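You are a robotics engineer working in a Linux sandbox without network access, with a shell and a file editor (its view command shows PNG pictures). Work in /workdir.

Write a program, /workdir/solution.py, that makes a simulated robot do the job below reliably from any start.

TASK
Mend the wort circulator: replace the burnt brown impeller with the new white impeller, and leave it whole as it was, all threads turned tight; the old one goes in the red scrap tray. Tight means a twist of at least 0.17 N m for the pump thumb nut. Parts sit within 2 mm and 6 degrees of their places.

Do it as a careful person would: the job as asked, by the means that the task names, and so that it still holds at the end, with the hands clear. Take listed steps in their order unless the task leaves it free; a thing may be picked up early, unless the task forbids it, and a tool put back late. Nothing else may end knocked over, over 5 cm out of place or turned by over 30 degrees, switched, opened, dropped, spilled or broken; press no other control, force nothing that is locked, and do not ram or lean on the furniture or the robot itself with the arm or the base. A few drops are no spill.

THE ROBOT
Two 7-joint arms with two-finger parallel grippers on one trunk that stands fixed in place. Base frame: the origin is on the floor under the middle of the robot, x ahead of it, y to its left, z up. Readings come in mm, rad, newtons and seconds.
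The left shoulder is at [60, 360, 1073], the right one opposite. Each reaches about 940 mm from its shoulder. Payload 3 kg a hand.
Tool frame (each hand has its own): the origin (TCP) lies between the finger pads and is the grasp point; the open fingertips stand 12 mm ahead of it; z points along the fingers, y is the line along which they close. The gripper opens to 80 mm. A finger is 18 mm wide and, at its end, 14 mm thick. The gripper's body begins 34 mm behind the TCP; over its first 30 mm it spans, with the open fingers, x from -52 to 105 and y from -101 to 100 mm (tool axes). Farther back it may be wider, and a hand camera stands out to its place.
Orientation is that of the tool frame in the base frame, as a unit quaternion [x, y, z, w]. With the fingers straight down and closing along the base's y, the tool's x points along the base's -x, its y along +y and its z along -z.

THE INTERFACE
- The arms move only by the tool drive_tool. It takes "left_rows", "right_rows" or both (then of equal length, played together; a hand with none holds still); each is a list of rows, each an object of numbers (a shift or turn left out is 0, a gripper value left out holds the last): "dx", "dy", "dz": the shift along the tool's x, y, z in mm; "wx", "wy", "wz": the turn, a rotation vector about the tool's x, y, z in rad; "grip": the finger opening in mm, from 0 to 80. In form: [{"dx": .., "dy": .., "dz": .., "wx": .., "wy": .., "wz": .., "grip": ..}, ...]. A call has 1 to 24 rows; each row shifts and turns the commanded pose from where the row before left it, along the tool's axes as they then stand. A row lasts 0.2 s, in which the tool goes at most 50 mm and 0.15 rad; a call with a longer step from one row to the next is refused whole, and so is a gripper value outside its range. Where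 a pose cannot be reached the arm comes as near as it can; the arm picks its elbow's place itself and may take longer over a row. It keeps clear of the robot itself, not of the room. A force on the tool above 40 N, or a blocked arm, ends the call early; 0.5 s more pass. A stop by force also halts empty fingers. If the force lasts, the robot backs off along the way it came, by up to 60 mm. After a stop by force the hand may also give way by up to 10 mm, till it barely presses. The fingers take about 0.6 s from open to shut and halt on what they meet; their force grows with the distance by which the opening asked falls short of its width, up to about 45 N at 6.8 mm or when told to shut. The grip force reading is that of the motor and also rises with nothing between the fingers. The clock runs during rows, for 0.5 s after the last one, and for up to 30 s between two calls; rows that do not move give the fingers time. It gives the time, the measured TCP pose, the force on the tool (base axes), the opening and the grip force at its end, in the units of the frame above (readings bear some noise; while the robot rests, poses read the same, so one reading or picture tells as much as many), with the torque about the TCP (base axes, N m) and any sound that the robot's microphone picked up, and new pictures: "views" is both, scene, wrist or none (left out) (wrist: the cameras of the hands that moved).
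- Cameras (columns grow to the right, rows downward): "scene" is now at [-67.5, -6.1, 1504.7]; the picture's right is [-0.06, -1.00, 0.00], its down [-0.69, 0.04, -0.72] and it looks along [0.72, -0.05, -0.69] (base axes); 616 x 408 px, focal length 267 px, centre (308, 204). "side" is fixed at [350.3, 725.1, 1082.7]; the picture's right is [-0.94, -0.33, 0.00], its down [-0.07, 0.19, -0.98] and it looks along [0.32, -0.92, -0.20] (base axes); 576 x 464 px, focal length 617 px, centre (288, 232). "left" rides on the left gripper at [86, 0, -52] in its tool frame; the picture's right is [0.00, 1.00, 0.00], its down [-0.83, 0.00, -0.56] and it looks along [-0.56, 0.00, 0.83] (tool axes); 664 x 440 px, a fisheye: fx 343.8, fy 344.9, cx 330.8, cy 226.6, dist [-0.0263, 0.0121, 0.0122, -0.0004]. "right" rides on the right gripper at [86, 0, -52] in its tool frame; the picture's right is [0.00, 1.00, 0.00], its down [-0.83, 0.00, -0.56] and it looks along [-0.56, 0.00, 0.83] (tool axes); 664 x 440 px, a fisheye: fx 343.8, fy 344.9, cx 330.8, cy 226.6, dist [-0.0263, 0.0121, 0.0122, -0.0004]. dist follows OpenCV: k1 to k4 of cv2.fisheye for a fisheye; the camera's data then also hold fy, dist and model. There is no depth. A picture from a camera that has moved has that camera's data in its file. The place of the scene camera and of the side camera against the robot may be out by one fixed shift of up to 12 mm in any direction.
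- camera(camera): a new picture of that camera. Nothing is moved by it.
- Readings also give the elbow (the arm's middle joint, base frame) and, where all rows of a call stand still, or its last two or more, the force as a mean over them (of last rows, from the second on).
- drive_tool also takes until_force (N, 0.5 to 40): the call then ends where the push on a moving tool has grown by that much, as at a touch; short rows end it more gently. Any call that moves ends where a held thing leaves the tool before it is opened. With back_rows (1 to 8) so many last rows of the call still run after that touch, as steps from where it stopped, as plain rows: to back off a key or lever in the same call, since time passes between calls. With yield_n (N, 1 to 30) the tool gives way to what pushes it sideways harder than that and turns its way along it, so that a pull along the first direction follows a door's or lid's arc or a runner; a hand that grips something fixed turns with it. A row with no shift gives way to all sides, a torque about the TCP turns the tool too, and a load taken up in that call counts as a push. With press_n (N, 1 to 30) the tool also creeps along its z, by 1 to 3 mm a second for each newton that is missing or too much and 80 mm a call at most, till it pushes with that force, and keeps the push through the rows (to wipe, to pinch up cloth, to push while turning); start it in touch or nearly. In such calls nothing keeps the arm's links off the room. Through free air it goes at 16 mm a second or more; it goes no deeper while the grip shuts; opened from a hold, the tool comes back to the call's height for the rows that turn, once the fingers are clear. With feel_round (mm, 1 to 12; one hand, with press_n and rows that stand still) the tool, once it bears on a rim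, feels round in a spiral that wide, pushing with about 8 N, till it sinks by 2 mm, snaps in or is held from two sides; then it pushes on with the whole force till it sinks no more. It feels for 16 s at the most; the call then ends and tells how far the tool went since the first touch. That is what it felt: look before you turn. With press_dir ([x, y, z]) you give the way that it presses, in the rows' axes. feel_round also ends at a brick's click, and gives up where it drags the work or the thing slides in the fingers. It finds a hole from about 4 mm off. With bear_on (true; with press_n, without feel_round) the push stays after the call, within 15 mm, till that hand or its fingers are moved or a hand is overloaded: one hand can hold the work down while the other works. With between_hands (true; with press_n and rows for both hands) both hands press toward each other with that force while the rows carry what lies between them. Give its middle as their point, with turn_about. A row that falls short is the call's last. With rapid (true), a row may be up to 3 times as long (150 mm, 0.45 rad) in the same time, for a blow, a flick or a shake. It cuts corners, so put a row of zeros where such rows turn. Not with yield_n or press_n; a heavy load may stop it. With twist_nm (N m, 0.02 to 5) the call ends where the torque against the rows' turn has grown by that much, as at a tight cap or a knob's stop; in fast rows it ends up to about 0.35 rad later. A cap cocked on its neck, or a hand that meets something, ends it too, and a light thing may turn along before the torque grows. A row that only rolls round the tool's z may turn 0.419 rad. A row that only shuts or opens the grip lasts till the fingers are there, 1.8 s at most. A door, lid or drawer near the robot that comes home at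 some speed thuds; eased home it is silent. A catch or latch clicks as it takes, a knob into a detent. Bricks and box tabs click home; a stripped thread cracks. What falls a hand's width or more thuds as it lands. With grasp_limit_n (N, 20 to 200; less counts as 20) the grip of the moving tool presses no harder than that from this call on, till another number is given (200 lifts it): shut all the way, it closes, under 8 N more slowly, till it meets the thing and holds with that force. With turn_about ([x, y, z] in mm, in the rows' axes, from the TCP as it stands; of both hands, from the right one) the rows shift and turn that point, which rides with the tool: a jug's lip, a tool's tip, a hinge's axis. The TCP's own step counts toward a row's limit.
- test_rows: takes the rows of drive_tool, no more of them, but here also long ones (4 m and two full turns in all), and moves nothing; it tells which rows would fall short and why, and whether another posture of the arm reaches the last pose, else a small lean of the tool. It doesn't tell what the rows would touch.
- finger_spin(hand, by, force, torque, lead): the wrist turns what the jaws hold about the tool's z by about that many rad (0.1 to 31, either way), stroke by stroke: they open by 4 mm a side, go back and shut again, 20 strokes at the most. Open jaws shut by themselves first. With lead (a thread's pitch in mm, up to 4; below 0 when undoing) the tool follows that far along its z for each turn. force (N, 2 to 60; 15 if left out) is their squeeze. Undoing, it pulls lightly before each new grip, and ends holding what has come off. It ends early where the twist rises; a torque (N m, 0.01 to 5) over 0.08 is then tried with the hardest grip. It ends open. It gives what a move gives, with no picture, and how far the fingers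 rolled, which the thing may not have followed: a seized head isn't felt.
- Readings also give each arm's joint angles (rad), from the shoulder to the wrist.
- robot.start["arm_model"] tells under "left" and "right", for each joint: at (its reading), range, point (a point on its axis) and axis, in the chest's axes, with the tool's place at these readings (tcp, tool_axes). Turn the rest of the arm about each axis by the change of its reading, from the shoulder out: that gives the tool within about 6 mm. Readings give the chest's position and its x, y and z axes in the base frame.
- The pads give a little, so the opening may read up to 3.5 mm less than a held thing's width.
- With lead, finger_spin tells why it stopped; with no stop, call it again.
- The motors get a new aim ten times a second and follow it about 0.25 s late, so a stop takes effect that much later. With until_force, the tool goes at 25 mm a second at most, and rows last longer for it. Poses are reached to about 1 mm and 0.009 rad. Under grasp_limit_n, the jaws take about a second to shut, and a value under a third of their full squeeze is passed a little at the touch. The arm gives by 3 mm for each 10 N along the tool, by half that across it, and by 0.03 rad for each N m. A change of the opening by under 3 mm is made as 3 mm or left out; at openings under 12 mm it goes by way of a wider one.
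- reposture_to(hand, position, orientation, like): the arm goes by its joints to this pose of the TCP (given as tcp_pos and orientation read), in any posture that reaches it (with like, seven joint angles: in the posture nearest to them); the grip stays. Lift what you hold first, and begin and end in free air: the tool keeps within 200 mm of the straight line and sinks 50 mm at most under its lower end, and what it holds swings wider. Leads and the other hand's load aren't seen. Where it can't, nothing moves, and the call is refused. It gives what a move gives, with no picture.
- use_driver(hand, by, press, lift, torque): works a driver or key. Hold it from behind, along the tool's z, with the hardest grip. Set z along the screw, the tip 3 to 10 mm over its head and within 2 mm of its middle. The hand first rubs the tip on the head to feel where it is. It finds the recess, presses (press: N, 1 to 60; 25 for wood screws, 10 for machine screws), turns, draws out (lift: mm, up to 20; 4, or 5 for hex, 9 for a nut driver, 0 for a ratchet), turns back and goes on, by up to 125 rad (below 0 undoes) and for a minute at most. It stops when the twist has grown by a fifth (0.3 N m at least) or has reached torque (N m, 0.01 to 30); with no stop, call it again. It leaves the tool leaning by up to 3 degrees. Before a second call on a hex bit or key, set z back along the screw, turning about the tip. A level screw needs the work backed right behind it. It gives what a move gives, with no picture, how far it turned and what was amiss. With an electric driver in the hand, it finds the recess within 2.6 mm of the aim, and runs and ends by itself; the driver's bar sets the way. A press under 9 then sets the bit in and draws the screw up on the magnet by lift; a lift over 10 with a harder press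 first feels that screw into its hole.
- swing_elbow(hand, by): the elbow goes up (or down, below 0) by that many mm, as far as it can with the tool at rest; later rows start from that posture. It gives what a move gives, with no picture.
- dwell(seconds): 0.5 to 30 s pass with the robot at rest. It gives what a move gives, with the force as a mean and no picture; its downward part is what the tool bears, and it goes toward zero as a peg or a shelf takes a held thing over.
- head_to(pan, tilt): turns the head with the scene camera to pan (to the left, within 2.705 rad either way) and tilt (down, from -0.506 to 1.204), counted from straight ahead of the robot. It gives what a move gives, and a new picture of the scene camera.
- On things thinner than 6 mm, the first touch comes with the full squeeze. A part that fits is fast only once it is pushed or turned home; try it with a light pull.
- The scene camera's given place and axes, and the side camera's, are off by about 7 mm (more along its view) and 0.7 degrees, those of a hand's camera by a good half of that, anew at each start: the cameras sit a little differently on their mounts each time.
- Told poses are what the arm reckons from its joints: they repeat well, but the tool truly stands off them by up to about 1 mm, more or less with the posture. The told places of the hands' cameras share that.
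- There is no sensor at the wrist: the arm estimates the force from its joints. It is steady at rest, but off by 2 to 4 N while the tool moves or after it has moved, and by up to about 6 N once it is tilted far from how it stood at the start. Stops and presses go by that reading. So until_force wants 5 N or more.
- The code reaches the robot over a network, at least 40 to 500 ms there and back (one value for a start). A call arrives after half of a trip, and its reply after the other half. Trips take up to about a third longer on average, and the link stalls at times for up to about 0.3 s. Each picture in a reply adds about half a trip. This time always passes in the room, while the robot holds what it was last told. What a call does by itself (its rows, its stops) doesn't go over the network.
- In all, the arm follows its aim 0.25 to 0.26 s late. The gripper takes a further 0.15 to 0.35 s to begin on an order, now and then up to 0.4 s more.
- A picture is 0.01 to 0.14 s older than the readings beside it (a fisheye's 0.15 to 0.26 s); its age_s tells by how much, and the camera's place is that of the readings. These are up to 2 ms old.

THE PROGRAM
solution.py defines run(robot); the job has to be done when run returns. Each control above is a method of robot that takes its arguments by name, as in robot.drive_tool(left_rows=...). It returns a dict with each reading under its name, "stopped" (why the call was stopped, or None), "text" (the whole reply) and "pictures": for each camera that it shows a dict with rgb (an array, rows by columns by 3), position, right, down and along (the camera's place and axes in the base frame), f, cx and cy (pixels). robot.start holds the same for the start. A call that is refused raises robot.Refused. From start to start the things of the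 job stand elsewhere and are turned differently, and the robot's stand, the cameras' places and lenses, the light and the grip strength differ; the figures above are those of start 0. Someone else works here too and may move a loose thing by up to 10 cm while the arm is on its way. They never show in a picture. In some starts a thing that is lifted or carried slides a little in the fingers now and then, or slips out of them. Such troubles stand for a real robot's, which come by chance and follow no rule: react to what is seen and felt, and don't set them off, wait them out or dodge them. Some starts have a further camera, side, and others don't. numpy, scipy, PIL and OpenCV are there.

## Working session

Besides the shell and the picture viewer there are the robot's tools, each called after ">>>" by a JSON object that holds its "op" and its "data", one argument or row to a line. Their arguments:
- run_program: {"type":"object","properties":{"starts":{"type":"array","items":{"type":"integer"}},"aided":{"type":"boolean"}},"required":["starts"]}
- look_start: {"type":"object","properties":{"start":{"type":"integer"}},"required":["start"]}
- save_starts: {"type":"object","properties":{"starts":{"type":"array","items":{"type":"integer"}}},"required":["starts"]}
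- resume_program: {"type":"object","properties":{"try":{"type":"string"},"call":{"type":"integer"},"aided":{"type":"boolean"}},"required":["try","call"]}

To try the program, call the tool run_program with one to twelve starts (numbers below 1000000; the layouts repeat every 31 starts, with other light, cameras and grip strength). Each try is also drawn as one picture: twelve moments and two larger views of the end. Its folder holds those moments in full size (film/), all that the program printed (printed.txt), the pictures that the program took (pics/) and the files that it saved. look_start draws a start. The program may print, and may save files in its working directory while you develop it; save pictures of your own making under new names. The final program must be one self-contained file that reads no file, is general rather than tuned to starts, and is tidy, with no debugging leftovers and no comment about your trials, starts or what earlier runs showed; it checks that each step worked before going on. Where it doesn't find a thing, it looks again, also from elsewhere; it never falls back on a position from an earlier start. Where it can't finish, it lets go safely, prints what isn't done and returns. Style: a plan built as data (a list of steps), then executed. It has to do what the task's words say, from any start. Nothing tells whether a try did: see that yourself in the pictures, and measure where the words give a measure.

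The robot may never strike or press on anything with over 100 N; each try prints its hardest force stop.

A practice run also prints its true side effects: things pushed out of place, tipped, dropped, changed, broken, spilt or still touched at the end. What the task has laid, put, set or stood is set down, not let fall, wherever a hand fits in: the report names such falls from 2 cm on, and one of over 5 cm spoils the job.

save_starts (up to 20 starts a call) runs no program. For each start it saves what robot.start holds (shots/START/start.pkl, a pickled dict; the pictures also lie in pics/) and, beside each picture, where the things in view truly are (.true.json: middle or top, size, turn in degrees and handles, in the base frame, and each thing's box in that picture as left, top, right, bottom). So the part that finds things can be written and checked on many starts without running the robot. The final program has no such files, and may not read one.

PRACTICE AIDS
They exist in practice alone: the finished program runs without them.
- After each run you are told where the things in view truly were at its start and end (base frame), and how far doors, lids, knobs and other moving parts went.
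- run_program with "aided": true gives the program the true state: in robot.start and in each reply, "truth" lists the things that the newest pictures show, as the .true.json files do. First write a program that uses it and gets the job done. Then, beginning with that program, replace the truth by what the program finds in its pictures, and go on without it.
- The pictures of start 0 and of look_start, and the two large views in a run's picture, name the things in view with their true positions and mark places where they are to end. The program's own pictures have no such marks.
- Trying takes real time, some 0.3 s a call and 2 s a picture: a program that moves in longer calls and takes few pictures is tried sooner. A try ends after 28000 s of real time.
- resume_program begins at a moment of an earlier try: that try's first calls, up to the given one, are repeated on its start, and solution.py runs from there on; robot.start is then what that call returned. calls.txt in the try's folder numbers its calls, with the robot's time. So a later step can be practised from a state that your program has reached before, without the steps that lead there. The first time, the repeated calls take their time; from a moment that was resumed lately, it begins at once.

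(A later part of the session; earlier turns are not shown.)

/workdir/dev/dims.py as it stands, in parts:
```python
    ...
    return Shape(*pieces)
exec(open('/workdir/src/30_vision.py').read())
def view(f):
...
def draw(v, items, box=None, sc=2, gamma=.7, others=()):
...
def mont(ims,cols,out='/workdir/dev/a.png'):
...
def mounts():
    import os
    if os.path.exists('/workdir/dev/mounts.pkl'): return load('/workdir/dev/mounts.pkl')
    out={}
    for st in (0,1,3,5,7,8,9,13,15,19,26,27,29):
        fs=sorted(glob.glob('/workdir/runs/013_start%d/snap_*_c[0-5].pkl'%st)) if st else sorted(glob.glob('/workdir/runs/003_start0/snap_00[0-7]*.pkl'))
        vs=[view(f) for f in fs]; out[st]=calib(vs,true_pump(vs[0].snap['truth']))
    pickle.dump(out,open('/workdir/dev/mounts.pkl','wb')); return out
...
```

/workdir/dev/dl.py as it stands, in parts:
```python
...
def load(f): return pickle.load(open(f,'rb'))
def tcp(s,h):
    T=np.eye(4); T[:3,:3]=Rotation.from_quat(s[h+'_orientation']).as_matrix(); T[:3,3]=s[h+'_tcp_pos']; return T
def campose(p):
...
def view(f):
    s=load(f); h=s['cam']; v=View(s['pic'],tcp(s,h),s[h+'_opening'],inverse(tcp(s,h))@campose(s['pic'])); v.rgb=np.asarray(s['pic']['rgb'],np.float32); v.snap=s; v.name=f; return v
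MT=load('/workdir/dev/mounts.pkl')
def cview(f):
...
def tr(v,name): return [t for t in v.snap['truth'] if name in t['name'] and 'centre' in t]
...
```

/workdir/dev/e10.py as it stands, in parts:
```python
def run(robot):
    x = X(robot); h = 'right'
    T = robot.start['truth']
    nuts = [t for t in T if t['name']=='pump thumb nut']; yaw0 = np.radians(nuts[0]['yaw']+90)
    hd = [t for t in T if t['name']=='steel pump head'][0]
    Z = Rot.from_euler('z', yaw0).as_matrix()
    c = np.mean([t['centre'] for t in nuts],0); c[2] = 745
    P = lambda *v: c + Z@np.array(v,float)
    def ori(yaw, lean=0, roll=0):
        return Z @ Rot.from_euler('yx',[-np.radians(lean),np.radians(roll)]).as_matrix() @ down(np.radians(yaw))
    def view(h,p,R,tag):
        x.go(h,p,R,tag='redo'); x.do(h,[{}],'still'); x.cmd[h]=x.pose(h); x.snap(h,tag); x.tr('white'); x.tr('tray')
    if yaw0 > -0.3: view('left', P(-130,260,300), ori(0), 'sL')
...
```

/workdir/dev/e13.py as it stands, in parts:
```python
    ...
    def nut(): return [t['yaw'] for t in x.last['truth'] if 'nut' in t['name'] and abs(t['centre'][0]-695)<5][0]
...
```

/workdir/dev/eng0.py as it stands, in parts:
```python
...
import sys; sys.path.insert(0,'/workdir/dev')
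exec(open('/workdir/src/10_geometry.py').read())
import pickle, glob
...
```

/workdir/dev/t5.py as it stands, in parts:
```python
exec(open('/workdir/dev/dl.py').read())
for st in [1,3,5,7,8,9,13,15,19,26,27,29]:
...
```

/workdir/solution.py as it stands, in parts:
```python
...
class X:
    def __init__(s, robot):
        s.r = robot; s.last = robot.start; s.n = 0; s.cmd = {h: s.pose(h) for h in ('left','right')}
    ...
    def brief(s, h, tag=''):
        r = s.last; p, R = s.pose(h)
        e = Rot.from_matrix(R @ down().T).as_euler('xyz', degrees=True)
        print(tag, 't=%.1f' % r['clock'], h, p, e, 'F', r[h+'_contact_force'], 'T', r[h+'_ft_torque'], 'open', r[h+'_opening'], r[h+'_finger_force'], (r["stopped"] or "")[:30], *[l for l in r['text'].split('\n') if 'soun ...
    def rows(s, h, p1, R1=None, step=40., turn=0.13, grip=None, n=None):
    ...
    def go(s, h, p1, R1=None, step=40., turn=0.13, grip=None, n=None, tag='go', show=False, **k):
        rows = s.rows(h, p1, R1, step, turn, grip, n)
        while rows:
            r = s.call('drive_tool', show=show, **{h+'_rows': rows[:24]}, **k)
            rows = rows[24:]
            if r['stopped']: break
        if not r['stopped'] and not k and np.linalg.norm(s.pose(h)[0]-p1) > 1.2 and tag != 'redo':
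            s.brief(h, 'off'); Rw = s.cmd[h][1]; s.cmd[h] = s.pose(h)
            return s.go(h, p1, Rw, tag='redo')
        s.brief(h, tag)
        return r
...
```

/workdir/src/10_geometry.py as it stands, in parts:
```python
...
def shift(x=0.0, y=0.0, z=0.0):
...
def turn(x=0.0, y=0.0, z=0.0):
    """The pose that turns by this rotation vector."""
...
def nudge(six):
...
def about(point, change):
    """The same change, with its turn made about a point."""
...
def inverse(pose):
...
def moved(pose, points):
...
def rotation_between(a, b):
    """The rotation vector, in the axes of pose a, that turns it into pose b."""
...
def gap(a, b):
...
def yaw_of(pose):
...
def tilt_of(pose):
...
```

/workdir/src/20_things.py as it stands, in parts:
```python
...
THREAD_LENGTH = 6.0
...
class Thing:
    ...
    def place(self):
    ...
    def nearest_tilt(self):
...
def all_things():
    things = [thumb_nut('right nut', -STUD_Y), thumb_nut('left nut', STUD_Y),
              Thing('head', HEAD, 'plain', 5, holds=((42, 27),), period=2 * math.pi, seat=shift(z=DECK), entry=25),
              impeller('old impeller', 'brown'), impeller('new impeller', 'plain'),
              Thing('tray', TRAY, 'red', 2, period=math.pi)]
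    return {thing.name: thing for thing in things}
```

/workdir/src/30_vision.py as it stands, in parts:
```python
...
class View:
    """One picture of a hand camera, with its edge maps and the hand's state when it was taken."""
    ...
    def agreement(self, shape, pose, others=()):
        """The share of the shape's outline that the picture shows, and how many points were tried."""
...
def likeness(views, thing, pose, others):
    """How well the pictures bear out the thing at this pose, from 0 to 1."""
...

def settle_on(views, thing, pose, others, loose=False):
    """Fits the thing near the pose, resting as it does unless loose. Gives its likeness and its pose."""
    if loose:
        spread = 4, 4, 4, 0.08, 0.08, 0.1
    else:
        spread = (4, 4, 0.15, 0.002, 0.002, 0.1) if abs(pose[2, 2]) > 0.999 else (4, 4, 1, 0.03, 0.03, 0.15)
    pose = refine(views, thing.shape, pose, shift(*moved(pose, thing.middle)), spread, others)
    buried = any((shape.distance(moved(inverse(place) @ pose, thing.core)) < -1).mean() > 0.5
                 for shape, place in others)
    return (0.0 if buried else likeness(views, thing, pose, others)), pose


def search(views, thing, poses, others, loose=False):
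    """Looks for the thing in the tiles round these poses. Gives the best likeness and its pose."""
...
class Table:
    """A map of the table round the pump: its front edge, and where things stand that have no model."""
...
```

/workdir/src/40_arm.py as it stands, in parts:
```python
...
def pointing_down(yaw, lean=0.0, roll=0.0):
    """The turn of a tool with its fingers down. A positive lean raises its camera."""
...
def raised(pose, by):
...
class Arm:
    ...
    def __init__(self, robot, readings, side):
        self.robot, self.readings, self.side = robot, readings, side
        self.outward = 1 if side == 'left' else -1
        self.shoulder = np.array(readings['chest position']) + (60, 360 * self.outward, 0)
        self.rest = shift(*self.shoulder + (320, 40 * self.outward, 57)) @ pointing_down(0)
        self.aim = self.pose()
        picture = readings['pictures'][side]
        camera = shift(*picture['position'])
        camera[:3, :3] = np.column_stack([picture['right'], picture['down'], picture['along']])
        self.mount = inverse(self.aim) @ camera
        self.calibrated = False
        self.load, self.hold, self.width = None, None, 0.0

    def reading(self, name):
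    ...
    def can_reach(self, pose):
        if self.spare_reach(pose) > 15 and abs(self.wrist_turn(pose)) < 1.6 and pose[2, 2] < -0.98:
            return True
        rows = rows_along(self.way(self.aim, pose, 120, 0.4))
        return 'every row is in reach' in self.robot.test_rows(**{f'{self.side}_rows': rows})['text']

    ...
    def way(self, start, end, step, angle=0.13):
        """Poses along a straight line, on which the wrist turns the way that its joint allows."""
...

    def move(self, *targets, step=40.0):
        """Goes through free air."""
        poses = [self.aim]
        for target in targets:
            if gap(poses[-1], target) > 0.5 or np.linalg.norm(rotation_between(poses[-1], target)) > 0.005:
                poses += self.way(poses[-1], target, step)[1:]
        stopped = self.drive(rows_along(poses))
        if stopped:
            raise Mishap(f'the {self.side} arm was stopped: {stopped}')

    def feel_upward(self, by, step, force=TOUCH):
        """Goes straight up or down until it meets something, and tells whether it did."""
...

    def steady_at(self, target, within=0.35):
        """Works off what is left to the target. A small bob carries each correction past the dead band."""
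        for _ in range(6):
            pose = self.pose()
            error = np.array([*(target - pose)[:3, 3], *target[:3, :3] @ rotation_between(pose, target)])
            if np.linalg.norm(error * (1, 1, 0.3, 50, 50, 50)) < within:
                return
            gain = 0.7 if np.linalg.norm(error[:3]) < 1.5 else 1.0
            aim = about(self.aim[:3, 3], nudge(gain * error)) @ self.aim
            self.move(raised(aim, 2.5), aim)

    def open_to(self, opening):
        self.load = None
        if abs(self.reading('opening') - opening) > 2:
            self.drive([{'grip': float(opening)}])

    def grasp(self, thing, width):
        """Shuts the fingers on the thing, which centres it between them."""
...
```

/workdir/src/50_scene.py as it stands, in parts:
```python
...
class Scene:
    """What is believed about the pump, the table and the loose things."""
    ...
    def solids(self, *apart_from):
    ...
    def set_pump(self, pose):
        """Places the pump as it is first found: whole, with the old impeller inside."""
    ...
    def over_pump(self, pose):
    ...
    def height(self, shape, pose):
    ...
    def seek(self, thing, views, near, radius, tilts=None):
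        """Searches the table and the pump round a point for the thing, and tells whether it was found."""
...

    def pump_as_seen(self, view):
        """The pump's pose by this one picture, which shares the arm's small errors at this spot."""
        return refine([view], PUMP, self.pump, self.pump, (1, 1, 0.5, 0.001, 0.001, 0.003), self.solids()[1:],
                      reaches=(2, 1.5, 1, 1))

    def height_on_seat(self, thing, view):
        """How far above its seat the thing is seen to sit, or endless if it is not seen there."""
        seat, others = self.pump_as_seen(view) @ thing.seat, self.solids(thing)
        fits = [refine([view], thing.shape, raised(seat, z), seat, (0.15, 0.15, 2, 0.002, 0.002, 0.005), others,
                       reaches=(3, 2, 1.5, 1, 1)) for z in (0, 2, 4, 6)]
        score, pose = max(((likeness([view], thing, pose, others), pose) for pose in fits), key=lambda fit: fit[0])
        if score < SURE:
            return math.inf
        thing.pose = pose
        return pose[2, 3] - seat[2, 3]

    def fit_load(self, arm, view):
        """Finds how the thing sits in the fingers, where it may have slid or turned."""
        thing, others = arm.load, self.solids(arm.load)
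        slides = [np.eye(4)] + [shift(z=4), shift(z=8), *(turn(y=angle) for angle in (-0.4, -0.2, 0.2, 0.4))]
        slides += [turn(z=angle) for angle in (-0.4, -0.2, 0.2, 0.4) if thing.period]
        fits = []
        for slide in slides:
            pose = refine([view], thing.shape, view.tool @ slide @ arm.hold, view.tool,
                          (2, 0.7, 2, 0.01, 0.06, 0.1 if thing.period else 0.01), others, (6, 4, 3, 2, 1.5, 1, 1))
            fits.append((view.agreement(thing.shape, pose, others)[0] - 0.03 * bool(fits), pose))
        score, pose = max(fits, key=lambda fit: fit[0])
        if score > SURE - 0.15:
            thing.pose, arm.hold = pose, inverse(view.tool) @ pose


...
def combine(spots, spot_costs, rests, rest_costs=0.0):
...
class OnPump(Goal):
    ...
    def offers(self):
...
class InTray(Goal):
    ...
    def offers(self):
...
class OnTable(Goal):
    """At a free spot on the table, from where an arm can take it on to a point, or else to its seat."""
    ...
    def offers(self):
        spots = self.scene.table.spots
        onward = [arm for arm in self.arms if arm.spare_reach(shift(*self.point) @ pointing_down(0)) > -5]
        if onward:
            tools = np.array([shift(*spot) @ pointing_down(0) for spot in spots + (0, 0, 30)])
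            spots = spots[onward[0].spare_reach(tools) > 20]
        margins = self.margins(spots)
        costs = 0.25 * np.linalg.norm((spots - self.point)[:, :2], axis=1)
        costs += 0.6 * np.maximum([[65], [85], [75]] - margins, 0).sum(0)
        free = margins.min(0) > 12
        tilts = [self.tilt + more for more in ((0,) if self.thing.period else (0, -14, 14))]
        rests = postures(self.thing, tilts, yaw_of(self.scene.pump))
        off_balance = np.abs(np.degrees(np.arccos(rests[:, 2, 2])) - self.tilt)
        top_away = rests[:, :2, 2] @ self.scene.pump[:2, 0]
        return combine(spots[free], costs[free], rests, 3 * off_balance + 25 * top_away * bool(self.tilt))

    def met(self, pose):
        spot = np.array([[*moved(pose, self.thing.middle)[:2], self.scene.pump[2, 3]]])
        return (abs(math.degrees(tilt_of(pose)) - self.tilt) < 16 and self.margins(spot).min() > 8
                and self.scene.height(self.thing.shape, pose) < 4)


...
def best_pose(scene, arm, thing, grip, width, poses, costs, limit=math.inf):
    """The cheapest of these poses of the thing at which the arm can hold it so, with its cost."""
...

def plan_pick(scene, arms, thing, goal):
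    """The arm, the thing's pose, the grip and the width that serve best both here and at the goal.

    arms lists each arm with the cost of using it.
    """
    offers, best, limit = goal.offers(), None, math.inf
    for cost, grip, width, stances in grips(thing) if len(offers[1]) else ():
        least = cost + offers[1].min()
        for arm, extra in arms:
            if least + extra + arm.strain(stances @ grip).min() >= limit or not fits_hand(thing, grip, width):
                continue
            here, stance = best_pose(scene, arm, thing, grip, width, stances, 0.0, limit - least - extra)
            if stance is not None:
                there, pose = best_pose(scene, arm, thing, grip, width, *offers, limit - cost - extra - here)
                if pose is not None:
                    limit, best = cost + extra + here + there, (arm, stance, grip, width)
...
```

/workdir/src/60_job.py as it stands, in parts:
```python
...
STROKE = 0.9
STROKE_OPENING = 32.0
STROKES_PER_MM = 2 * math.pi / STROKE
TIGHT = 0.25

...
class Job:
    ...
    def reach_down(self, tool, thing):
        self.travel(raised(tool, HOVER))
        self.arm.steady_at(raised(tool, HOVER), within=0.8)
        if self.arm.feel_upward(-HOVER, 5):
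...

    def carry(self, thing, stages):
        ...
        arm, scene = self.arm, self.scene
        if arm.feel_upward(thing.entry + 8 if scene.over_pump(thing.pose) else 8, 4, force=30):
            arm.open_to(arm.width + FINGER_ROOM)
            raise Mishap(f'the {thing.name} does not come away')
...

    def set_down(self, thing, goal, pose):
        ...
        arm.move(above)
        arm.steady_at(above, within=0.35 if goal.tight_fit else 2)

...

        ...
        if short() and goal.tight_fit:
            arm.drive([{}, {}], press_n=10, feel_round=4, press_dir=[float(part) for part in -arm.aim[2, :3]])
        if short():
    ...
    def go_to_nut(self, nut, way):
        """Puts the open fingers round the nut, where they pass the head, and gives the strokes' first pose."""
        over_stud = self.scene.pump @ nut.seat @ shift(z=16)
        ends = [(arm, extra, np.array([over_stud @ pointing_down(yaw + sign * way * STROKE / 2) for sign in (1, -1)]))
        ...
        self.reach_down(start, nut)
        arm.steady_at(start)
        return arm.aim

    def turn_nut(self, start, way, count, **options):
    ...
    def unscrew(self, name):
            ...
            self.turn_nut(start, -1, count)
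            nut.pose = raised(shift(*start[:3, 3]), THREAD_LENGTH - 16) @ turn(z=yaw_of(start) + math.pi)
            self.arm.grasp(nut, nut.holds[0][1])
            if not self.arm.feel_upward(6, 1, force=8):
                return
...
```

```bash
cd /workdir; df -h . | tail -1; cat > build.sh <<'E'
#!/bin/bash
# ./build.sh            final program
# ./build.sh dev [x.py] with logging hooks (and an extra dev file)
cd /workdir
if [ "$1" = dev ]; then shift; cat src/*.py dev/hooks.py "$@" > solution.py; else cat src/*.py > solution.py; fi
python3 -m py_compile solution.py && wc -l solution.py
E
chmod +x build.sh; cat > dev/hooks.py <<'E'


# ======== DEV HOOKS ========
import pickle, time, traceback, builtins
np.set_printoptions(precision=1, suppress=True, linewidth=200)
_log = open('log.txt', 'w')
_G = types.SimpleNamespace(job=None, n=0, truth=[], clock=0)
def log(*a):
    builtins.print('%6.1f' % _G.clock, *a, file=_log); _log.flush()
def print(*a):
    builtins.print('%.0f' % _G.clock, *[str(x)[:160] for x in a]); log('PRINT', *a)
def rel(T):
    P = _G.job.scene.pump if _G.job and _G.job.scene.pump is not None else np.eye(4)
    return inverse(P) @ T
def ftool(T):
    T = rel(T); y = math.atan2(-T[0, 1], T[1, 1]); r = np.degrees(rotation_between(pointing_down(y), T))
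    return '%s y%.0f l%.0f r%.1f' % (T[:3, 3], math.degrees(y), r[1], r[0])
def fthing(T):
    if T is None: return 'None'
    T = rel(T)
    return '%s yaw%.1f tilt%.1f' % (T[:3, 3], math.degrees(yaw_of(T)), math.degrees(tilt_of(T)))
_KEY = {'right nut': ('nut', 8, 0), 'left nut': ('nut', 8, 0), 'head': ('steel pump head', 26, -14), 'old impeller': ('burnt', 28, 0), 'new impeller': ('white', 28, 0), 'tray': ('tray', 15, 0)}
def versus(thing):
    key, z, x = _KEY[thing.name]
    ts = [t for t in _G.truth if key in t['name'] and 'centre' in t and 'goal' not in t['name']]
    if not ts or thing.pose is None: return ''
    c = moved(thing.pose, (x, 0, z))
    t = min(ts, key=lambda t: np.linalg.norm(c - t['centre']))
    return '| err %s true yaw %s tilt %s' % (c - t['centre'], t['yaw'], t['tilt'])
class Proxy:
    def __init__(s, r): s._r = r; s.start = r.start; s.Refused = r.Refused; s.calls = 0
    def __getattr__(s, name):
        def call(**k):
            r = getattr(s._r, name)(**k); s.calls += 1
            _G.clock = r.get('clock', _G.clock)
            if r.get('truth') and name == 'camera': _G.truth = r['truth']
            if name == 'drive_tool':
                h = 'left' if 'left_rows' in k else 'right'; rows = k[h + '_rows']
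                if rows == [{}]: return r
                T = shift(*r[h + '_tcp_pos']); T[:3, :3] = Rotation.from_quat(r[h + '_orientation']).as_matrix()
                heard = [l for l in r['text'].split('\n') if 'heard' in l]
                if any('crack' in l for l in heard): print('CRACK')
                log('   #%d' % s.calls, h[0], len(rows), {a: b for a, b in k.items() if 'rows' not in a and a != 'press_dir'} or '', ftool(T), 'F', np.array(r[h + '_contact_force']), 'Tz', r[h + '_ft_torque'][2], 'o', r[h + '_opening'], r[h + '_finger_force'], 'STOP ' + r['stopped'][:90] if r['stopped'] else '', *heard)
            elif name == 'test_rows' and 'every row is in reach' not in r['text']: log('   test_rows', r['text'][:150].replace('\n', ' '))
            return r
        return call
def wrap(owner, name, before=None, after=None):
    old = getattr(owner, name) if owner else globals()[name]
    def new(*a, **k):
        if before: before(*a, **k)
        t0 = time.process_time(); r = old(*a, **k); _G.dt = time.process_time() - t0
        if after: after(r, *a, **k)
        return r
    if owner: setattr(owner, name, new)
    else: globals()[name] = new
def _save(view, arm, picture):
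    sc = _G.job.scene if _G.job else None
    pic = {k: v for k, v in picture.items() if k != 'rgb'}
    pic['png'] = cv2.imencode('.png', np.asarray(picture['rgb'], np.uint8))[1]
    pickle.dump(dict(pic=pic, tool=view.tool, opening=arm.reading('opening'), mount=arm.mount, side=arm.side, truth=_G.truth, clock=_G.clock,
                     pump=sc and sc.pump, poses=sc and {n: t.pose for n, t in sc.things.items()}, load=arm.load and arm.load.name, hold=arm.hold), open('v%03d.pkl' % _G.n, 'wb'))
    log(' view v%03d' % _G.n, arm.side, ftool(view.tool)); _G.n += 1
wrap(Arm, 'view', after=_save)
wrap(Job, '__init__', after=lambda r, job, robot: setattr(_G, 'job', job))
wrap(Job, 'do', before=lambda job, st: log('=== ', st.title))
def _cal(r, job, *a, **k):
    log('calibrated', job.arm.side, job.scene.pump[:3, 3], '%.2f' % math.degrees(yaw_of(job.scene.pump)), job.arm.mount[:3, 3])
wrap(Job, 'calibrate', after=_cal)
wrap(Job, 'survey', after=lambda r, job: pickle.dump(job.scene.table.__dict__, open('table.pkl', 'wb')))
_best = []
wrap(None, 'settle_on', after=lambda r, *a, **k: _best.append(r[0]))
def _found(tag):
    def f(r, scene, thing, *a, **k):
        log(' ', tag, thing.name, r, np.round(100 * np.array(sorted(_best)[::-1][:4] if tag == 'seek' else _best)).astype(int), fthing(thing.pose), versus(thing), '%.1fs' % _G.dt)
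    return f
wrap(Scene, 'confirm', before=lambda *a, **k: _best.clear(), after=_found('confirm'))
wrap(Scene, 'seek', before=lambda *a, **k: _best.clear(), after=_found('seek'))
wrap(Scene, 'height_on_seat', after=lambda r, sc, thing, v: log('  height', thing.name, '%.2f' % r, versus(thing)))
wrap(Scene, 'pump_as_seen', after=lambda r, sc, v: log('  pump as seen', fthing(r)))
wrap(Scene, 'fit_load', before=lambda sc, arm, v: setattr(_G, 'hold', arm.hold),
     after=lambda r, sc, arm, v: log('  load', arm.load.name, 'moved', (arm.hold - _G.hold)[:3, 3], np.degrees(rotation_between(_G.hold, arm.hold)), 'agree %.2f' % v.agreement(arm.load.shape, arm.load.pose, sc.solids(arm.load))[0], versus(arm.load)))
wrap(None, 'plan_pick', after=lambda r, sc, arms, thing, goal: log(' plan', thing.name, type(goal).__name__, getattr(goal, 'tilt', ''), r and (r[0].side, ftool(r[1] @ r[2]), 'grip', r[2][:3, 3]), '%.1fs' % _G.dt))
wrap(Job, 'carry', after=lambda r, job, thing, st: log(' carry', thing.name, type(r[0]).__name__, fthing(r[1])))
_run = run
def run(robot):
    try: _run(Proxy(robot))
    except Exception:
        log(traceback.format_exc()); builtins.print(traceback.format_exc()[-900:])
E
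cat >> dev/dl.py <<'E'
def rv(f):
    """a view saved by the hooks, with its scene"""
    s=load(f); pic=dict(s['pic']); pic['rgb']=cv2.imdecode(pic['png'],1)
    v=View(pic,s['tool'],s['opening'],s['mount']); v.rgb=np.asarray(pic['rgb'],np.float32); v.snap=s
    sc=Scene(); sc.pump=s['pump']
    for n,p in (s['poses'] or {}).items(): sc.things[n].pose=p
    import os
    tf=os.path.dirname(f)+'/table.pkl'
    if os.path.exists(tf): sc.table=Table.__new__(Table); sc.table.__dict__=load(tf)
    v.scene=sc
    return v
E
cat > dev/sv.py <<'E'
# python3 dev/sv.py RUNDIR n n n ... : montage of saved views with believed outlines (-n: plain)
exec(open('/workdir/dev/dl.py').read())
d=glob.glob('/workdir/runs/'+sys.argv[1])[0]; ims=[]; plain='-n' in sys.argv
for n in [a for a in sys.argv[2:] if a!='-n']:
    v=rv('%s/v%03d.pkl'%(d,int(n)))
    ims.append(draw(v,[] if plain or v.scene.pump is None else v.scene.solids(),None,1)); cv2.putText(ims[-1],n,(5,25),0,.8,(0,255,255),2)
mont(ims,2 if len(ims)>1 else 1)
E
cat > dev/t6.py <<'E'
exec(open('/workdir/dev/dl.py').read())
class R:
    def test_rows(s,**k): return {'text':'every row is in reach'}
def ft(P,T):
    T=inverse(P)@T; y = math.atan2(-T[0, 1], T[1, 1]); r = np.degrees(rotation_between(pointing_down(y), T))
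    return '%s y%.0f l%.0f' % (T[:3, 3].round(), math.degrees(y), r[1])
for st in [int(a) for a in sys.argv[1:]]:
    fs=sorted(glob.glob('runs/013_start%d/snap_*.pkl'%st))
    vs=[cview(f) for f in fs if re.search(r'_(s[ABC]|c\d).pkl',f)]
    P=vs[0].pump; sc=Scene(); sc.set_pump(P)
    s=load('shots/%d/start.pkl'%st); arms=[Arm(R(),s,h) for h in ('right','left')]
    for n,key in (('tray','tray'),('new impeller','white')):
        t=[x for v in vs for x in tr(v,key)][0]; sc.things[n].pose=shift(*t['centre'][:2],P[2,3])@turn(z=np.radians(t['yaw']) if n=='tray' else 0)
    sc.table=Table(P,vs,sc.solids())
    lost=[f for f in fs if 'lost' in f]
    if lost:
        v=cview(lost[0]); T=sc.things['new impeller']; t0=time.time()
        print('seek',sc.seek(T,[v],T.place(),150),moved(T.pose,(0,0,28)),np.degrees(tilt_of(T.pose)),tr(v,'white')[0]['centre'],likeness([v],T,T.pose,sc.solids(T)),'%.1fs'%(time.time()-t0))
    print('--',st)
    for n,kind in (('right nut',OnTable),('left nut',OnTable),('head',OnTable),('old impeller',InTray),('new impeller',OnPump),('head',OnPump),('right nut',OnPump),('left nut',OnPump)):
        T=sc.things[n]; goal=kind(sc,T,arms)
        for k in range(4):
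            t0=time.time()
            stages=[goal]+[OnTable(sc,T,arms,goal.point,t) for t in T.tilts if t<=T.nearest_tilt()]
            for g in stages:
                p=plan_pick(sc,[(arms[0],0),(arms[1],90)],T,g)
                if p: break
            if not p: print(n,'NO PLAN'); break
            arm,stance,grip,w=p
            c,pose=best_pose(sc,arm,T,grip,w,*g.offers())
            print('%-12s %-7s'%(n,type(g).__name__),arm.side,ft(P,stance@grip),'->',ft(P,pose@grip),'cost %.0f'%c,'%.1fs'%(time.time()-t0))
            T.pose=pose
            if g is goal: break
E
python3 dev/t6.py 1 5 8 29 19
```

```text
/dev/vda        252G  2.1G   80G   3% /
-- 1
right nut    OnTable right [  0. -52.  87.] y90 l0 -> [ -80. -240.   15.] y15 l0 cost 53 1.6s
left nut     OnTable right [ 0. 52. 87.] y90 l0 -> [-80. 120.  15.] y-0 l0 cost 46 1.0s
head         OnTable right [  0.   0. 108.] y15 l0 -> [ -20. -360.   42.] y0 l-0 cost 128 0.4s
old impeller InTray  right [ 0.  0. 93.] y15 l0 -> [ 26. 179.  61.] y30 l0 cost 7 0.1s
new impeller OnPump  right [ -27. -141.   57.] y15 l-0 -> [ 0.  0. 93.] y15 l0 cost 1 0.1s
head         OnPump  right [ -20. -360.   42.] y0 l-0 -> [  0.   0. 108.] y15 l0 cost 1 0.3s
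right nut    OnPump  right [ -80. -240.   15.] y0 l0 -> [  0. -52.  87.] y90 l0 cost 31 0.6s
left nut     OnPump  right [-80. 120.  15.] y-0 l0 -> [ 0. 52. 87.] y90 l0 cost 30 1.0s
-- 5
right nut    OnTable right [  0. -52.  87.] y90 l0 -> [ -40. -160.   15.] y15 l0 cost 29 0.8s
left nut     OnTable right [ 0. 52. 87.] y90 l0 -> [ 20. 260.  15.] y45 l0 cost 62 2.4s
head         OnTable right [  0.   0. 108.] y30 l0 -> [ -20. -300.   42.] y-0 l0 cost 77 0.3s
old impeller InTray  right [ 0.  0. 93.] y30 l0 -> [-76. 165.  61.] y45 l0 cost 3 0.1s
new impeller OnPump  right [ 83. -60.  57.] y-0 l0 -> [ 0.  0. 93.] y30 l0 cost 1 0.5s
head         OnPump  right [ -20. -300.   42.] y-0 l0 -> [  0.   0. 108.] y30 l0 cost 1 0.3s
right nut    OnPump  right [ -40. -160.   15.] y15 l0 -> [  0. -52.  87.] y90 l-0 cost 29 0.6s
left nut     OnPump  right [ 20. 260.  15.] y45 l0 -> [ 0. 52. 87.] y90 l-0 cost 28 0.7s
seek False [ 764.   -324.    773.96] 0.0 [670.0, -136.0, 768.0] 0.015268650215348985 6.5s
-- 8
right nut    OnTable right [  0. -52.  87.] y90 l-0 -> [ -40. -160.   15.] y15 l-0 cost 29 0.8s
left nut     OnTable right [ 0. 52. 87.] y90 l-0 -> [-80. 120.  15.] y-0 l0 cost 46 0.9s
head         OnTable right [  0.   0. 108.] y30 l0 -> [ -80. -260.   42.] y15 l0 cost 130 0.4s
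old impeller InTray  right [ 0.  0. 93.] y30 l-24 -> [-23. 220.  61.] y45 l-24 cost 60 0.7s
new impeller OnPump  right [  18. -325.   57.] y-0 l0 -> [ 0.  0. 93.] y30 l0 cost 1 0.1s
head         OnPump  right [ -80. -260.   42.] y15 l0 -> [  0.   0. 108.] y30 l0 cost 1 0.3s
right nut    OnPump  right [ -40. -160.   15.] y15 l-0 -> [  0. -52.  87.] y90 l-0 cost 30 0.6s
left nut     OnPump  right [-80. 120.  18.] y-0 l0 -> [ 0. 52. 90.] y90 l-0 cost 32 2.3s
-- 29
right nut    OnTable right [ -0. -52.  87.] y90 l-0 -> [ -80. -140.   15.] y15 l0 cost 35 0.7s
left nut     OnTable right [-0. 52. 87.] y90 l-0 -> [-80. 160.  15.] y30 l0 cost 35 0.7s
head         OnTable right [  0.   0. 108.] y15 l0 -> [ -40. -320.   42.] y0 l-0 cost 89 0.3s
old impeller InTray  right [ 0.  0. 93.] y-0 l-36 -> [ 22. 243.  61.] y30 l-36 cost 66 0.8s
new impeller OnPump  right [  22. -174.   57.] y-0 l0 -> [ 0.  0. 93.] y15 l0 cost 1 0.1s
head         OnPump  right [ -40. -320.   42.] y0 l-0 -> [  0.   0. 108.] y15 l0 cost 1 0.3s
right nut    OnPump  right [ -80. -140.   15.] y15 l0 -> [ -0. -52.  87.] y90 l-0 cost 31 0.7s
left nut     OnPump  right [-80. 160.  15.] y30 l0 -> [-0. 52. 87.] y90 l-0 cost 37 0.8s
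-- 19
right nut    OnTable right [  0. -52.  87.] y90 l0 -> [ -40. -160.   15.] y15 l0 cost 29 0.8s
left nut     OnTable right [ 0. 52. 87.] y90 l0 -> [-100.  140.   15.] y45 l0 cost 46 0.8s
head         OnTable right [  0.   0. 108.] y30 l0 -> [ -20. -300.   42.] y-0 l0 cost 84 0.3s
old impeller InTray  right [ 0.  0. 93.] y30 l-30 -> [  7. 254.  61.] y45 l-30 cost 50 0.7s
new impeller OnPump  right [ -1. 140.  57.] y45 l-6 -> [ 0.  0. 93.] y30 l-6 cost 7 0.2s
head         OnPump  right [ -20. -300.   42.] y-0 l0 -> [  0.   0. 108.] y30 l0 cost 1 0.3s
right nut    OnPump  right [ -40. -160.   15.] y15 l0 -> [  0. -52.  87.] y90 l0 cost 29 0.6s
left nut     OnPump  right [-100.  140.   15.] y45 l0 -> [ 0. 52. 87.] y90 l0 cost 29 0.7s
```

```bash
cd /workdir; sed -i "s/sc.seek(T,\[v\],T.place(),150)/sc.seek(T,[v],np.array(tr(v,'white')[0]['centre'])+(40,-50,0),150)/" dev/t6.py; python3 dev/t6.py 8 9 13 | grep -E "seek|new imp"; ./build.sh dev
```

```text
seek True [ 669.56 -134.37  769.21] 72.03820890600906 [670.0, -136.0, 768.0] 0.527274730674851 8.8s
new impeller OnPump  right [ -60. -112.   32.] y56 l12 -> [ 0.  0. 93.] y-0 l-60 cost 70 0.4s
seek True [652.77  -3.03 807.5 ] 142.9134078993841 [540.0, -90.0, 768.0] 0.4704657107062561 8.7s
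new impeller OnTable right [-50.  -8.  76.] y32 l23 -> [-105.  -59.   25.] y75 l-34 cost 177 3.1s
new impeller OnTable right [-105.  -60.   30.] y75 l-10 -> [ -95. -120.   24.] y105 l-24 cost 125 3.1s
new impeller OnTable right [-106.  -79.   38.] y105 l6 -> [-59. -99.  60.] y30 l-52 cost 157 1.7s
new impeller OnPump  right [-55. -97.  59.] y30 l2 -> [ 0.  0. 93.] y30 l-12 cost 14 0.1s
seek True [ 807.3  -315.03  768.36] 70.43654855456815 [809.0, -315.0, 768.0] 0.5900705441801025 6.0s
new impeller NO PLAN
1555 solution.py
```

>>> {"op": "run_program", "data": {
  "starts": [0],
  "aided": true
}}

```text
start 0: the program ran to its end; ended at 225 s after 69 calls; force stops 0; side effects: none; picture: runs/017_start0/film.png
truly, at the start (base frame, mm): white impeller middle [676.0, -152.0, 773.0], turned 129.0 degrees; steel pump head middle [681.0, 0.0, 837.0], turned -90.0 degrees; pump thumb nut middle [695.0, 52.0, 825.0], turned -90.0 degrees; pump thumb nut middle [695.0, -52.0, 825.0], turned -90.0 degrees; red scrap tray top [658.0, 152.0, 749.0], turned -3.0 degrees; red scrap tray middle [658.0, 152.0, 760.0], turned -3.0 degrees
truly, at the end (base frame, mm): white impeller middle [676.0, -152.0, 773.0], turned 129.0 degrees; steel pump head middle [681.0, 0.0, 837.0], turned -90.0 degrees; pump thumb nut middle [695.0, 52.0, 825.0], turned -90.0 degrees; pump thumb nut middle [695.0, -52.0, 831.0], turned -73.0 degrees; red scrap tray top [658.0, 152.0, 749.0], turned -3.0 degrees
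184 set the right nut aside: there is no place within reach for the right nut
186 set the right nut aside: there is no place within reach for the right nut
188 set the right nut aside: there is no place within reach for the right nut
190 set the right nut aside: there is no place within reach for the right nut
192 set the right nut aside: there is no place within reach for the right nut
194 set the right nut aside: there is no place within reach for the right nut
196 set the right nut aside: there is no place within reach for the right nut
198 set the right nut aside: there is no place within reach for the right nut
225 Stopped: there is no place within reach for the right nut. Not done: set the right nut aside; unscrew the left nut; set the left nut aside; set the head aside; put the old impeller in the tray; fit the new impeller; put the head
```

```bash
cd /workdir; cut -c1-190 runs/017_start0/log.txt | head -75
```

```text
   0.0  view v000 right [ 482.2 -191.1 1043.9] y-0 l0 r0.1
   0.0  view v001 left [ 515.6  260.7 1130.9] y-0 l0 r0.0
   0.0 ===  find the pump
   2.0    #1 l 5  [-319.2  394.8  395.1] y-0 l-0 r0.2 F [ 0.8 -2.   0. ] Tz -0.02 o 80.0 0.1 
   2.0 ===  look over the table
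   3.2    #2 r 3  [-130.  -220.3  300.1] y0 l0 r0.1 F [-3.1 -2.4  1.2] Tz -0.02 o 80.0 0.1 
   4.0  view v002 right [-129.6 -219.7  300. ] y0 l0 r0.1
   6.2    #5 r 7  [-129.8   40.1  300.8] y-0 l-0 r0.2 F [-0.7 -1.9  0. ] Tz 0.03 o 80.0 0.1 
   7.1  view v003 right [-130.    40.1  300.5] y-0 l-0 r-0.0
   8.7    #8 r 4  [-49.1   0.1 216.2] y0 l0 r-0.1 F [-2.1 -2.3  0.4] Tz 0.08 o 80.0 0.1 
   9.5  view v004 right [-49.9   0.1 215.5] y0 l0 r-0.0
  11.7    #11 r 3  [-19.7  -0.2 170.2] y-0 l-20 r-0.0 F [-0.9 -2.3 -1.9] Tz 0.15 o 80.0 0.1 
  12.5  view v005 right [-19.6  -0.2 170.5] y-0 l-20 r0.1
  14.9    #14 r 7  [-20.2   0.4 175.5] y-25 l0 r0.0 F [-1.9 -2.4 -2.7] Tz 0.1 o 80.0 0.0 
  15.8  view v006 right [-20.    0.2 175.4] y-25 l0 r0.1
  18.2    #17 r 6  [-19.8   9.7 175.4] y-55 l-0 r12.0 F [ 0.3 -0.1 -0.5] Tz 0.13 o 80.0 0.1 
  19.0  view v007 right [-19.7   9.6 175.2] y-55 l-0 r11.9
  24.0    #20 r 18  [-19.4 -10.7 175.3] y55 l-0 r-12.0 F [-0.7 -2.1 -0.9] Tz 0.13 o 80.0 0.0 
  24.8  view v008 right [-19.4 -10.5 175.5] y55 l0 r-11.9
  28.3    #23 r 10  [-24.5 -10.  175.5] y110 l0 r-0.1 F [ 0.2 -1.5 -3. ] Tz 0.14 o 80.0 0.1 
  29.1  view v009 right [-24.6 -10.1 175.7] y110 l0 r-0.1
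  29.1 calibrated right [694.7  -0.3 744.1] 0.05 [ 92.3  -4.4 -57.7]
  29.1   seek tray True [77 77 77 77] [-37.5 153.    0. ] yaw177.4 tilt0.1 | err [-0.9  0.7 -0.8] true yaw -3.0 tilt 0 10.6s
  29.1   seek new impeller True [69 32 29 28] [ -18.6 -151.7   -0.1] yaw-0.0 tilt0.1 | err [ 0.2  0.1 -1. ] true yaw 129.0 tilt 0 2.0s
  29.1 ===  unscrew the right nut
  45.5    #26 r 1  [-24.5 -10.1 175.7] y110 l0 r-0.1 F [ 0.1 -2.5 -2. ] Tz 0.07 o 31.5 0.0 
  47.5    #27 r 7  [  0.1 -51.6 139.2] y64 l-0 r-0.1 F [-1.3 -2.2 -2. ] Tz 0.19 o 31.5 0.2 
  48.3  view v010 right [  0.4 -52.1 139. ] y64 l-0 r-0.1
  48.3   pump as seen [-0.   0.6  0. ] yaw-0.0 tilt0.0
  49.3    #30 r 1  [  0.4 -52.1 139.1] y64 l-0 r-0.1 F [-0.8 -1.1 -1.8] Tz 0.1 o 31.5 0.0 
  50.3    #31 r 2  [  0.3 -51.2 137.8] y64 l-0 r-0.1 F [-0.6 -1.7 -1. ] Tz 0.03 o 31.5 0.0 
  52.9    #32 r 10 {'until_force': 7.0} [  0.3 -51.   87.4] y64 l-0 r-0.1 F [ 0.4 -2.9 -0.1] Tz 0.1 o 31.5 0.1 
  53.9    #33 r 2  [  0.2 -51.3  88.3] y64 l-0 r-0.1 F [-0.9 -1.9  0.1] Tz 0.14 o 31.5 0.1 
  54.9    #34 r 2  [  0.2 -51.4  87.8] y64 l-0 r-0.1 F [-1.3 -0.3 -0.3] Tz 0.08 o 31.5 0.0 
  55.9    #35 r 2  [  0.1 -51.6  88.2] y64 l0 r0.2 F [-0.2 -1.4 -1.4] Tz 0.03 o 31.5 0.1 
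  56.9    #36 r 2  [ -0.2 -51.   88. ] y64 l-0 r-0.1 F [-0.7 -2.2 -1.3] Tz 0.09 o 31.5 0.0 
  57.9    #37 r 2  [ -0.4 -51.8  88. ] y64 l-0 r-0.1 F [-0.8 -1.2 -0.1] Tz 0.08 o 31.5 0.1 
  58.9    #38 r 2  [ -0.1 -51.1  87.9] y64 l-0 r-0.1 F [-1.2 -1.9 -1.4] Tz 0.18 o 31.5 0.0 
  67.7    #39 r 24  [  0.2 -51.5  87.8] y64 l-0 r-0.1 F [-1.5 -2.3 -1.6] Tz 0.02 o 31.8 0.0 
  76.1    #40 r 24  [  0.3 -52.   87.4] y64 l-0 r-0.1 F [-1.3 -1.6 -2.2] Tz 0.09 o 32.5 0.1 
  84.7    #41 r 24  [ -0.1 -52.2  88.7] y64 l-0 r0.2 F [-0.7 -1.6  1. ] Tz 0.1 o 31.8 0.1 
  93.3    #42 r 24  [ -0.1 -51.2  87.9] y64 l-0 r0.0 F [-1.5 -1.5 -2.6] Tz 0.02 o 32.0 0.1 
 101.9    #43 r 24  [ -0.1 -51.1  87.6] y64 l0 r0.1 F [-0.8 -1.6 -0.9] Tz 0.06 o 32.0 0.1 
 110.5    #44 r 24  [  0.2 -51.6  89. ] y64 l-0 r0.0 F [-1.3 -2.2 -1.5] Tz 0.02 o 32.0 0.0 
 118.9    #45 r 24  [ -0.2 -51.3  87.4] y64 l-0 r-0.1 F [-3.5 -1.4  0.2] Tz 0.11 o 32.5 0.1 
 127.1    #46 r 24  [ -0.3 -51.8  88.2] y64 l-0 r-0.1 F [-0.9 -1.5 -2.3] Tz 0.14 o 32.5 0.0 
 135.7    #47 r 24  [  0.  -51.6  89.1] y64 l-0 r-0.0 F [-0.5 -0.6 -1.1] Tz -0.07 o 31.8 0.1 
 144.3    #48 r 24  [  0.4 -51.   88.1] y64 l-0 r0.4 F [ 0.  -2.3 -2.7] Tz 0.12 o 32.0 0.0 
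 152.9    #49 r 24  [ -0.3 -51.2  87.8] y64 l-0 r0.3 F [-0.9 -1.8 -1.8] Tz -0.07 o 32.0 0.1 
 161.7    #50 r 24  [ -0.3 -51.7  88.6] y64 l-0 r0.1 F [-1.3 -1.4 -0.1] Tz 0.0 o 31.8 0.0 
 170.5    #51 r 24  [ -0.2 -51.4  88.6] y64 l-0 r0.1 F [-1.4 -0.7 -1.7] Tz -0.09 o 32.2 0.0 
 178.3    #52 r 24  [ -0.3 -51.6  87.5] y64 l-0 r0.3 F [-1.4 -2.1 -1.2] Tz 0.06 o 31.5 0.0 
 179.7    #53 r 2  [ -0.1 -51.4  87.9] y64 l-0 r0.3 F [-0.7 -2.6 -1. ] Tz 0.03 o 23.5 45.0 
 181.5    #54 r 6 {'until_force': 8} [  0.  -51.5  94.2] y64 l-0 r0.3 F [-2.1 -1.8 -2.8] Tz -0.06 o 23.5 44.6 
 181.5 ===  set the right nut aside
 183.5    #55 r 7 {'until_force': 30} [ -0.5 -51.5 121.6] y64 l-0 r0.3 F [-0.4 -0.4 -1.7] Tz -0.15 o 23.5 44.7 
 183.5 PRINT set the right nut aside: there is no place within reach for the right nut
 185.5    #56 r 7 {'until_force': 30} [ -0.4 -51.8 148.7] y64 l-0 r0.3 F [-1.9 -2.7 -1.6] Tz -0.19 o 23.5 44.9 
 185.5 PRINT set the right nut aside: there is no place within reach for the right nut
 187.6    #57 r 7 {'until_force': 30} [ -0.8 -51.  175.5] y64 l-0 r0.3 F [-0.6 -1.9 -2.3] Tz -0.24 o 23.5 44.9 
 187.6 PRINT set the right nut aside: there is no place within reach for the right nut
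 189.6    #58 r 7 {'until_force': 30} [ -0.5 -51.5 203.3] y64 l-0 r0.3 F [-2.2 -1.9 -2.4] Tz -0.11 o 23.5 44.9 
 189.6 PRINT set the right nut aside: there is no place within reach for the right nut
 191.6    #59 r 7 {'until_force': 30} [ -0.7 -52.1 230.3] y64 l-0 r0.3 F [-2.1 -3.4 -2.8] Tz -0.05 o 23.5 44.9 
 191.6 PRINT set the right nut aside: there is no place within reach for the right nut
 193.7    #60 r 7 {'until_force': 30} [ -0.5 -51.2 257.4] y64 l-0 r0.3 F [-2.1 -1.5 -2.6] Tz -0.07 o 23.5 45.0 
 193.7 PRINT set the right nut aside: there is no place within reach for the right nut
 195.7    #61 r 7 {'until_force': 30} [ -0.6 -51.3 285. ] y64 l-0 r0.3 F [ 0.5 -1.5 -3.8] Tz -0.08 o 23.5 44.6 
 195.7 PRINT set the right nut aside: there is no place within reach for the right nut
 198.0    #62 r 7 {'until_force': 30} [ -0.8 -51.5 312.3] y64 l-0 r0.4 F [-1.  -0.5 -3.1] Tz -0.22 o 23.5 44.4 
 198.0 PRINT set the right nut aside: there is no place within reach for the right nut
 200.0    #63 r 7 {'until_force': 30} [ -0.7 -51.6 339.9] y64 l-0 r0.4 F [-0.4 -1.7 -1.9] Tz -0.1 o 23.5 44.6 
 205.5    #64 r 24 {'until_force': 7.0} [ -0.8 -51.7 267.6] y64 l-0 r0.3 F [-1.5 -0.3 -0.1] Tz 0.18 o 23.5 45.1 
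 210.9    #65 r 24 {'until_force': 7.0} [ -0.4 -51.7 195.8] y64 l-0 r0.3 F [-0.5 -1.8 -0.5] Tz 0.09 o 23.5 44.8 
 216.3    #66 r 24 {'until_force': 7.0} [  0.1 -51.9 123.6] y64 l-0 r0.3 F [-0.1 -0.7 -1.8] Tz 0.18 o 23.5 44.8 
```

```bash
cd /workdir; cat > dev/ed.py <<'E'
def sub(f,a,b):
    f='/workdir/'+f; s=open(f).read(); assert s.count(a)==1,(f,s.count(a),a); open(f,'w').write(s.replace(a,b))
def between(f,a,b,new):
    f='/workdir/'+f; s=open(f).read(); i=s.index(a); j=s.index(b,i); open(f,'w').write(s[:i]+new+s[j:])
G,T,V,A,S,J=['src/'+n for n in ('10_geometry.py','20_things.py','30_vision.py','40_arm.py','50_scene.py','60_job.py')]
E
python3 - <<'E'
exec(open('/workdir/dev/ed.py').read())
between(A,"    def steady_at(","    def open_to(",'''    def steady_at(self, target):
        """Works off what is left to the target. A small bob carries each correction past the dead band."""
        for _ in range(3):
            pose = self.pose()
            error = np.array([*(target - pose)[:3, 3], *target[:3, :3] @ rotation_between(pose, target)])
            if np.linalg.norm(error * (1, 1, 0.4, 60, 60, 60)) < 1:
                return
            aim = about(self.aim[:3, 3], nudge(0.7 * error)) @ self.aim
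            self.move(raised(aim, 2.5), aim)

''')
sub(A,"if gap(poses[-1], target) > 0.5 or np.linalg.norm(rotation_between(poses[-1], target)) > 0.005:","if gap(poses[-1], target) > 0.05 or np.linalg.norm(rotation_between(poses[-1], target)) > 0.001:")
sub(A,"def move(self, *targets, step=40.0):","def move(self, *targets):")
sub(A,"self.way(poses[-1], target, step)[1:]","self.way(poses[-1], target, 40)[1:]")
s=open('/workdir/'+J).read().replace(", within=0.8)",")").replace(", within=0.35 if goal.tight_fit else 2)",")")
open('/workdir/'+J,'w').write(s)
sub(J,"""        arm.steady_at(start)
        return arm.aim
""","""        return start
""")
sub(J,"""        if arm.feel_upward(thing.entry + 8 if scene.over_pump(thing.pose) else 8, 4, force=30):
""","""        clear = (scene.pump @ thing.seat)[2, 3] + thing.entry + 8 - thing.pose[2, 3]
        if arm.feel_upward(max(clear, 4) if scene.over_pump(thing.pose) else 8, 4, force=30):
""")
between(J,"            nut.pose = raised(shift(*start","            if not self.arm.feel_upward(6","""            height, width = nut.holds[0]
            self.arm.move(raised(start, THREAD_LENGTH + height - STROKE_HEIGHT))
            nut.pose = self.arm.aim @ inverse(shift(z=height) @ pointing_down(0))
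            self.arm.grasp(nut, width)
""")
sub(J,"shift(z=16)","shift(z=STROKE_HEIGHT)")
sub(J,"STROKE_OPENING = 32.0\n","STROKE_OPENING = 32.0\nSTROKE_HEIGHT = 16.0\n")
sub(S,"""        return combine(spots[free], costs[free], rests, 3 * off_balance + 25 * top_away * bool(self.tilt))
""","""        poses, costs = combine(spots[free], costs[free], rests, 3 * off_balance + 25 * top_away * bool(self.tilt))
        return np.concatenate([poses, raised(poses, 5)]), np.concatenate([costs, costs + 80])
""")
sub(S,"and self.scene.height(self.thing.shape, pose) < 4)","and self.scene.height(self.thing.shape, pose) < 7)")
E
./build.sh dev
```

```text
1558 solution.py
```

>>> {"op": "run_program", "data": {
  "starts": [0],
  "aided": true
}}

```text
start 0: the program ran to its end; ended at 875 s after 324 calls; force stops 1, the hardest at 40 N; side effects: none; picture: runs/018_start0/film.png
truly, at the start (base frame, mm): white impeller middle [676.0, -152.0, 773.0], turned 129.0 degrees; steel pump head middle [681.0, 0.0, 837.0], turned -90.0 degrees; pump thumb nut middle [695.0, 52.0, 825.0], turned -90.0 degrees; pump thumb nut middle [695.0, -52.0, 825.0], turned -90.0 degrees; red scrap tray top [658.0, 152.0, 749.0], turned -3.0 degrees; red scrap tray middle [658.0, 152.0, 760.0], turned -3.0 degrees
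truly, at the end (base frame, mm): white impeller middle [695.0, -1.0, 809.0], turned 130.0 degrees; steel pump head middle [681.0, 0.0, 837.0], turned -89.0 degrees; pump thumb nut middle [695.0, 52.0, 825.0], turned 54.0 degrees; pump thumb nut middle [695.0, -52.0, 825.0], turned -62.0 degrees; burnt brown impeller middle [656.0, 152.0, 777.0], turned -74.0 degrees; red scrap tray top [658.0, 152.0, 749.0], turned -3.0 degrees
875 Done: the new impeller is in, the pump is whole and tight, and the old impeller is in the tray.
```

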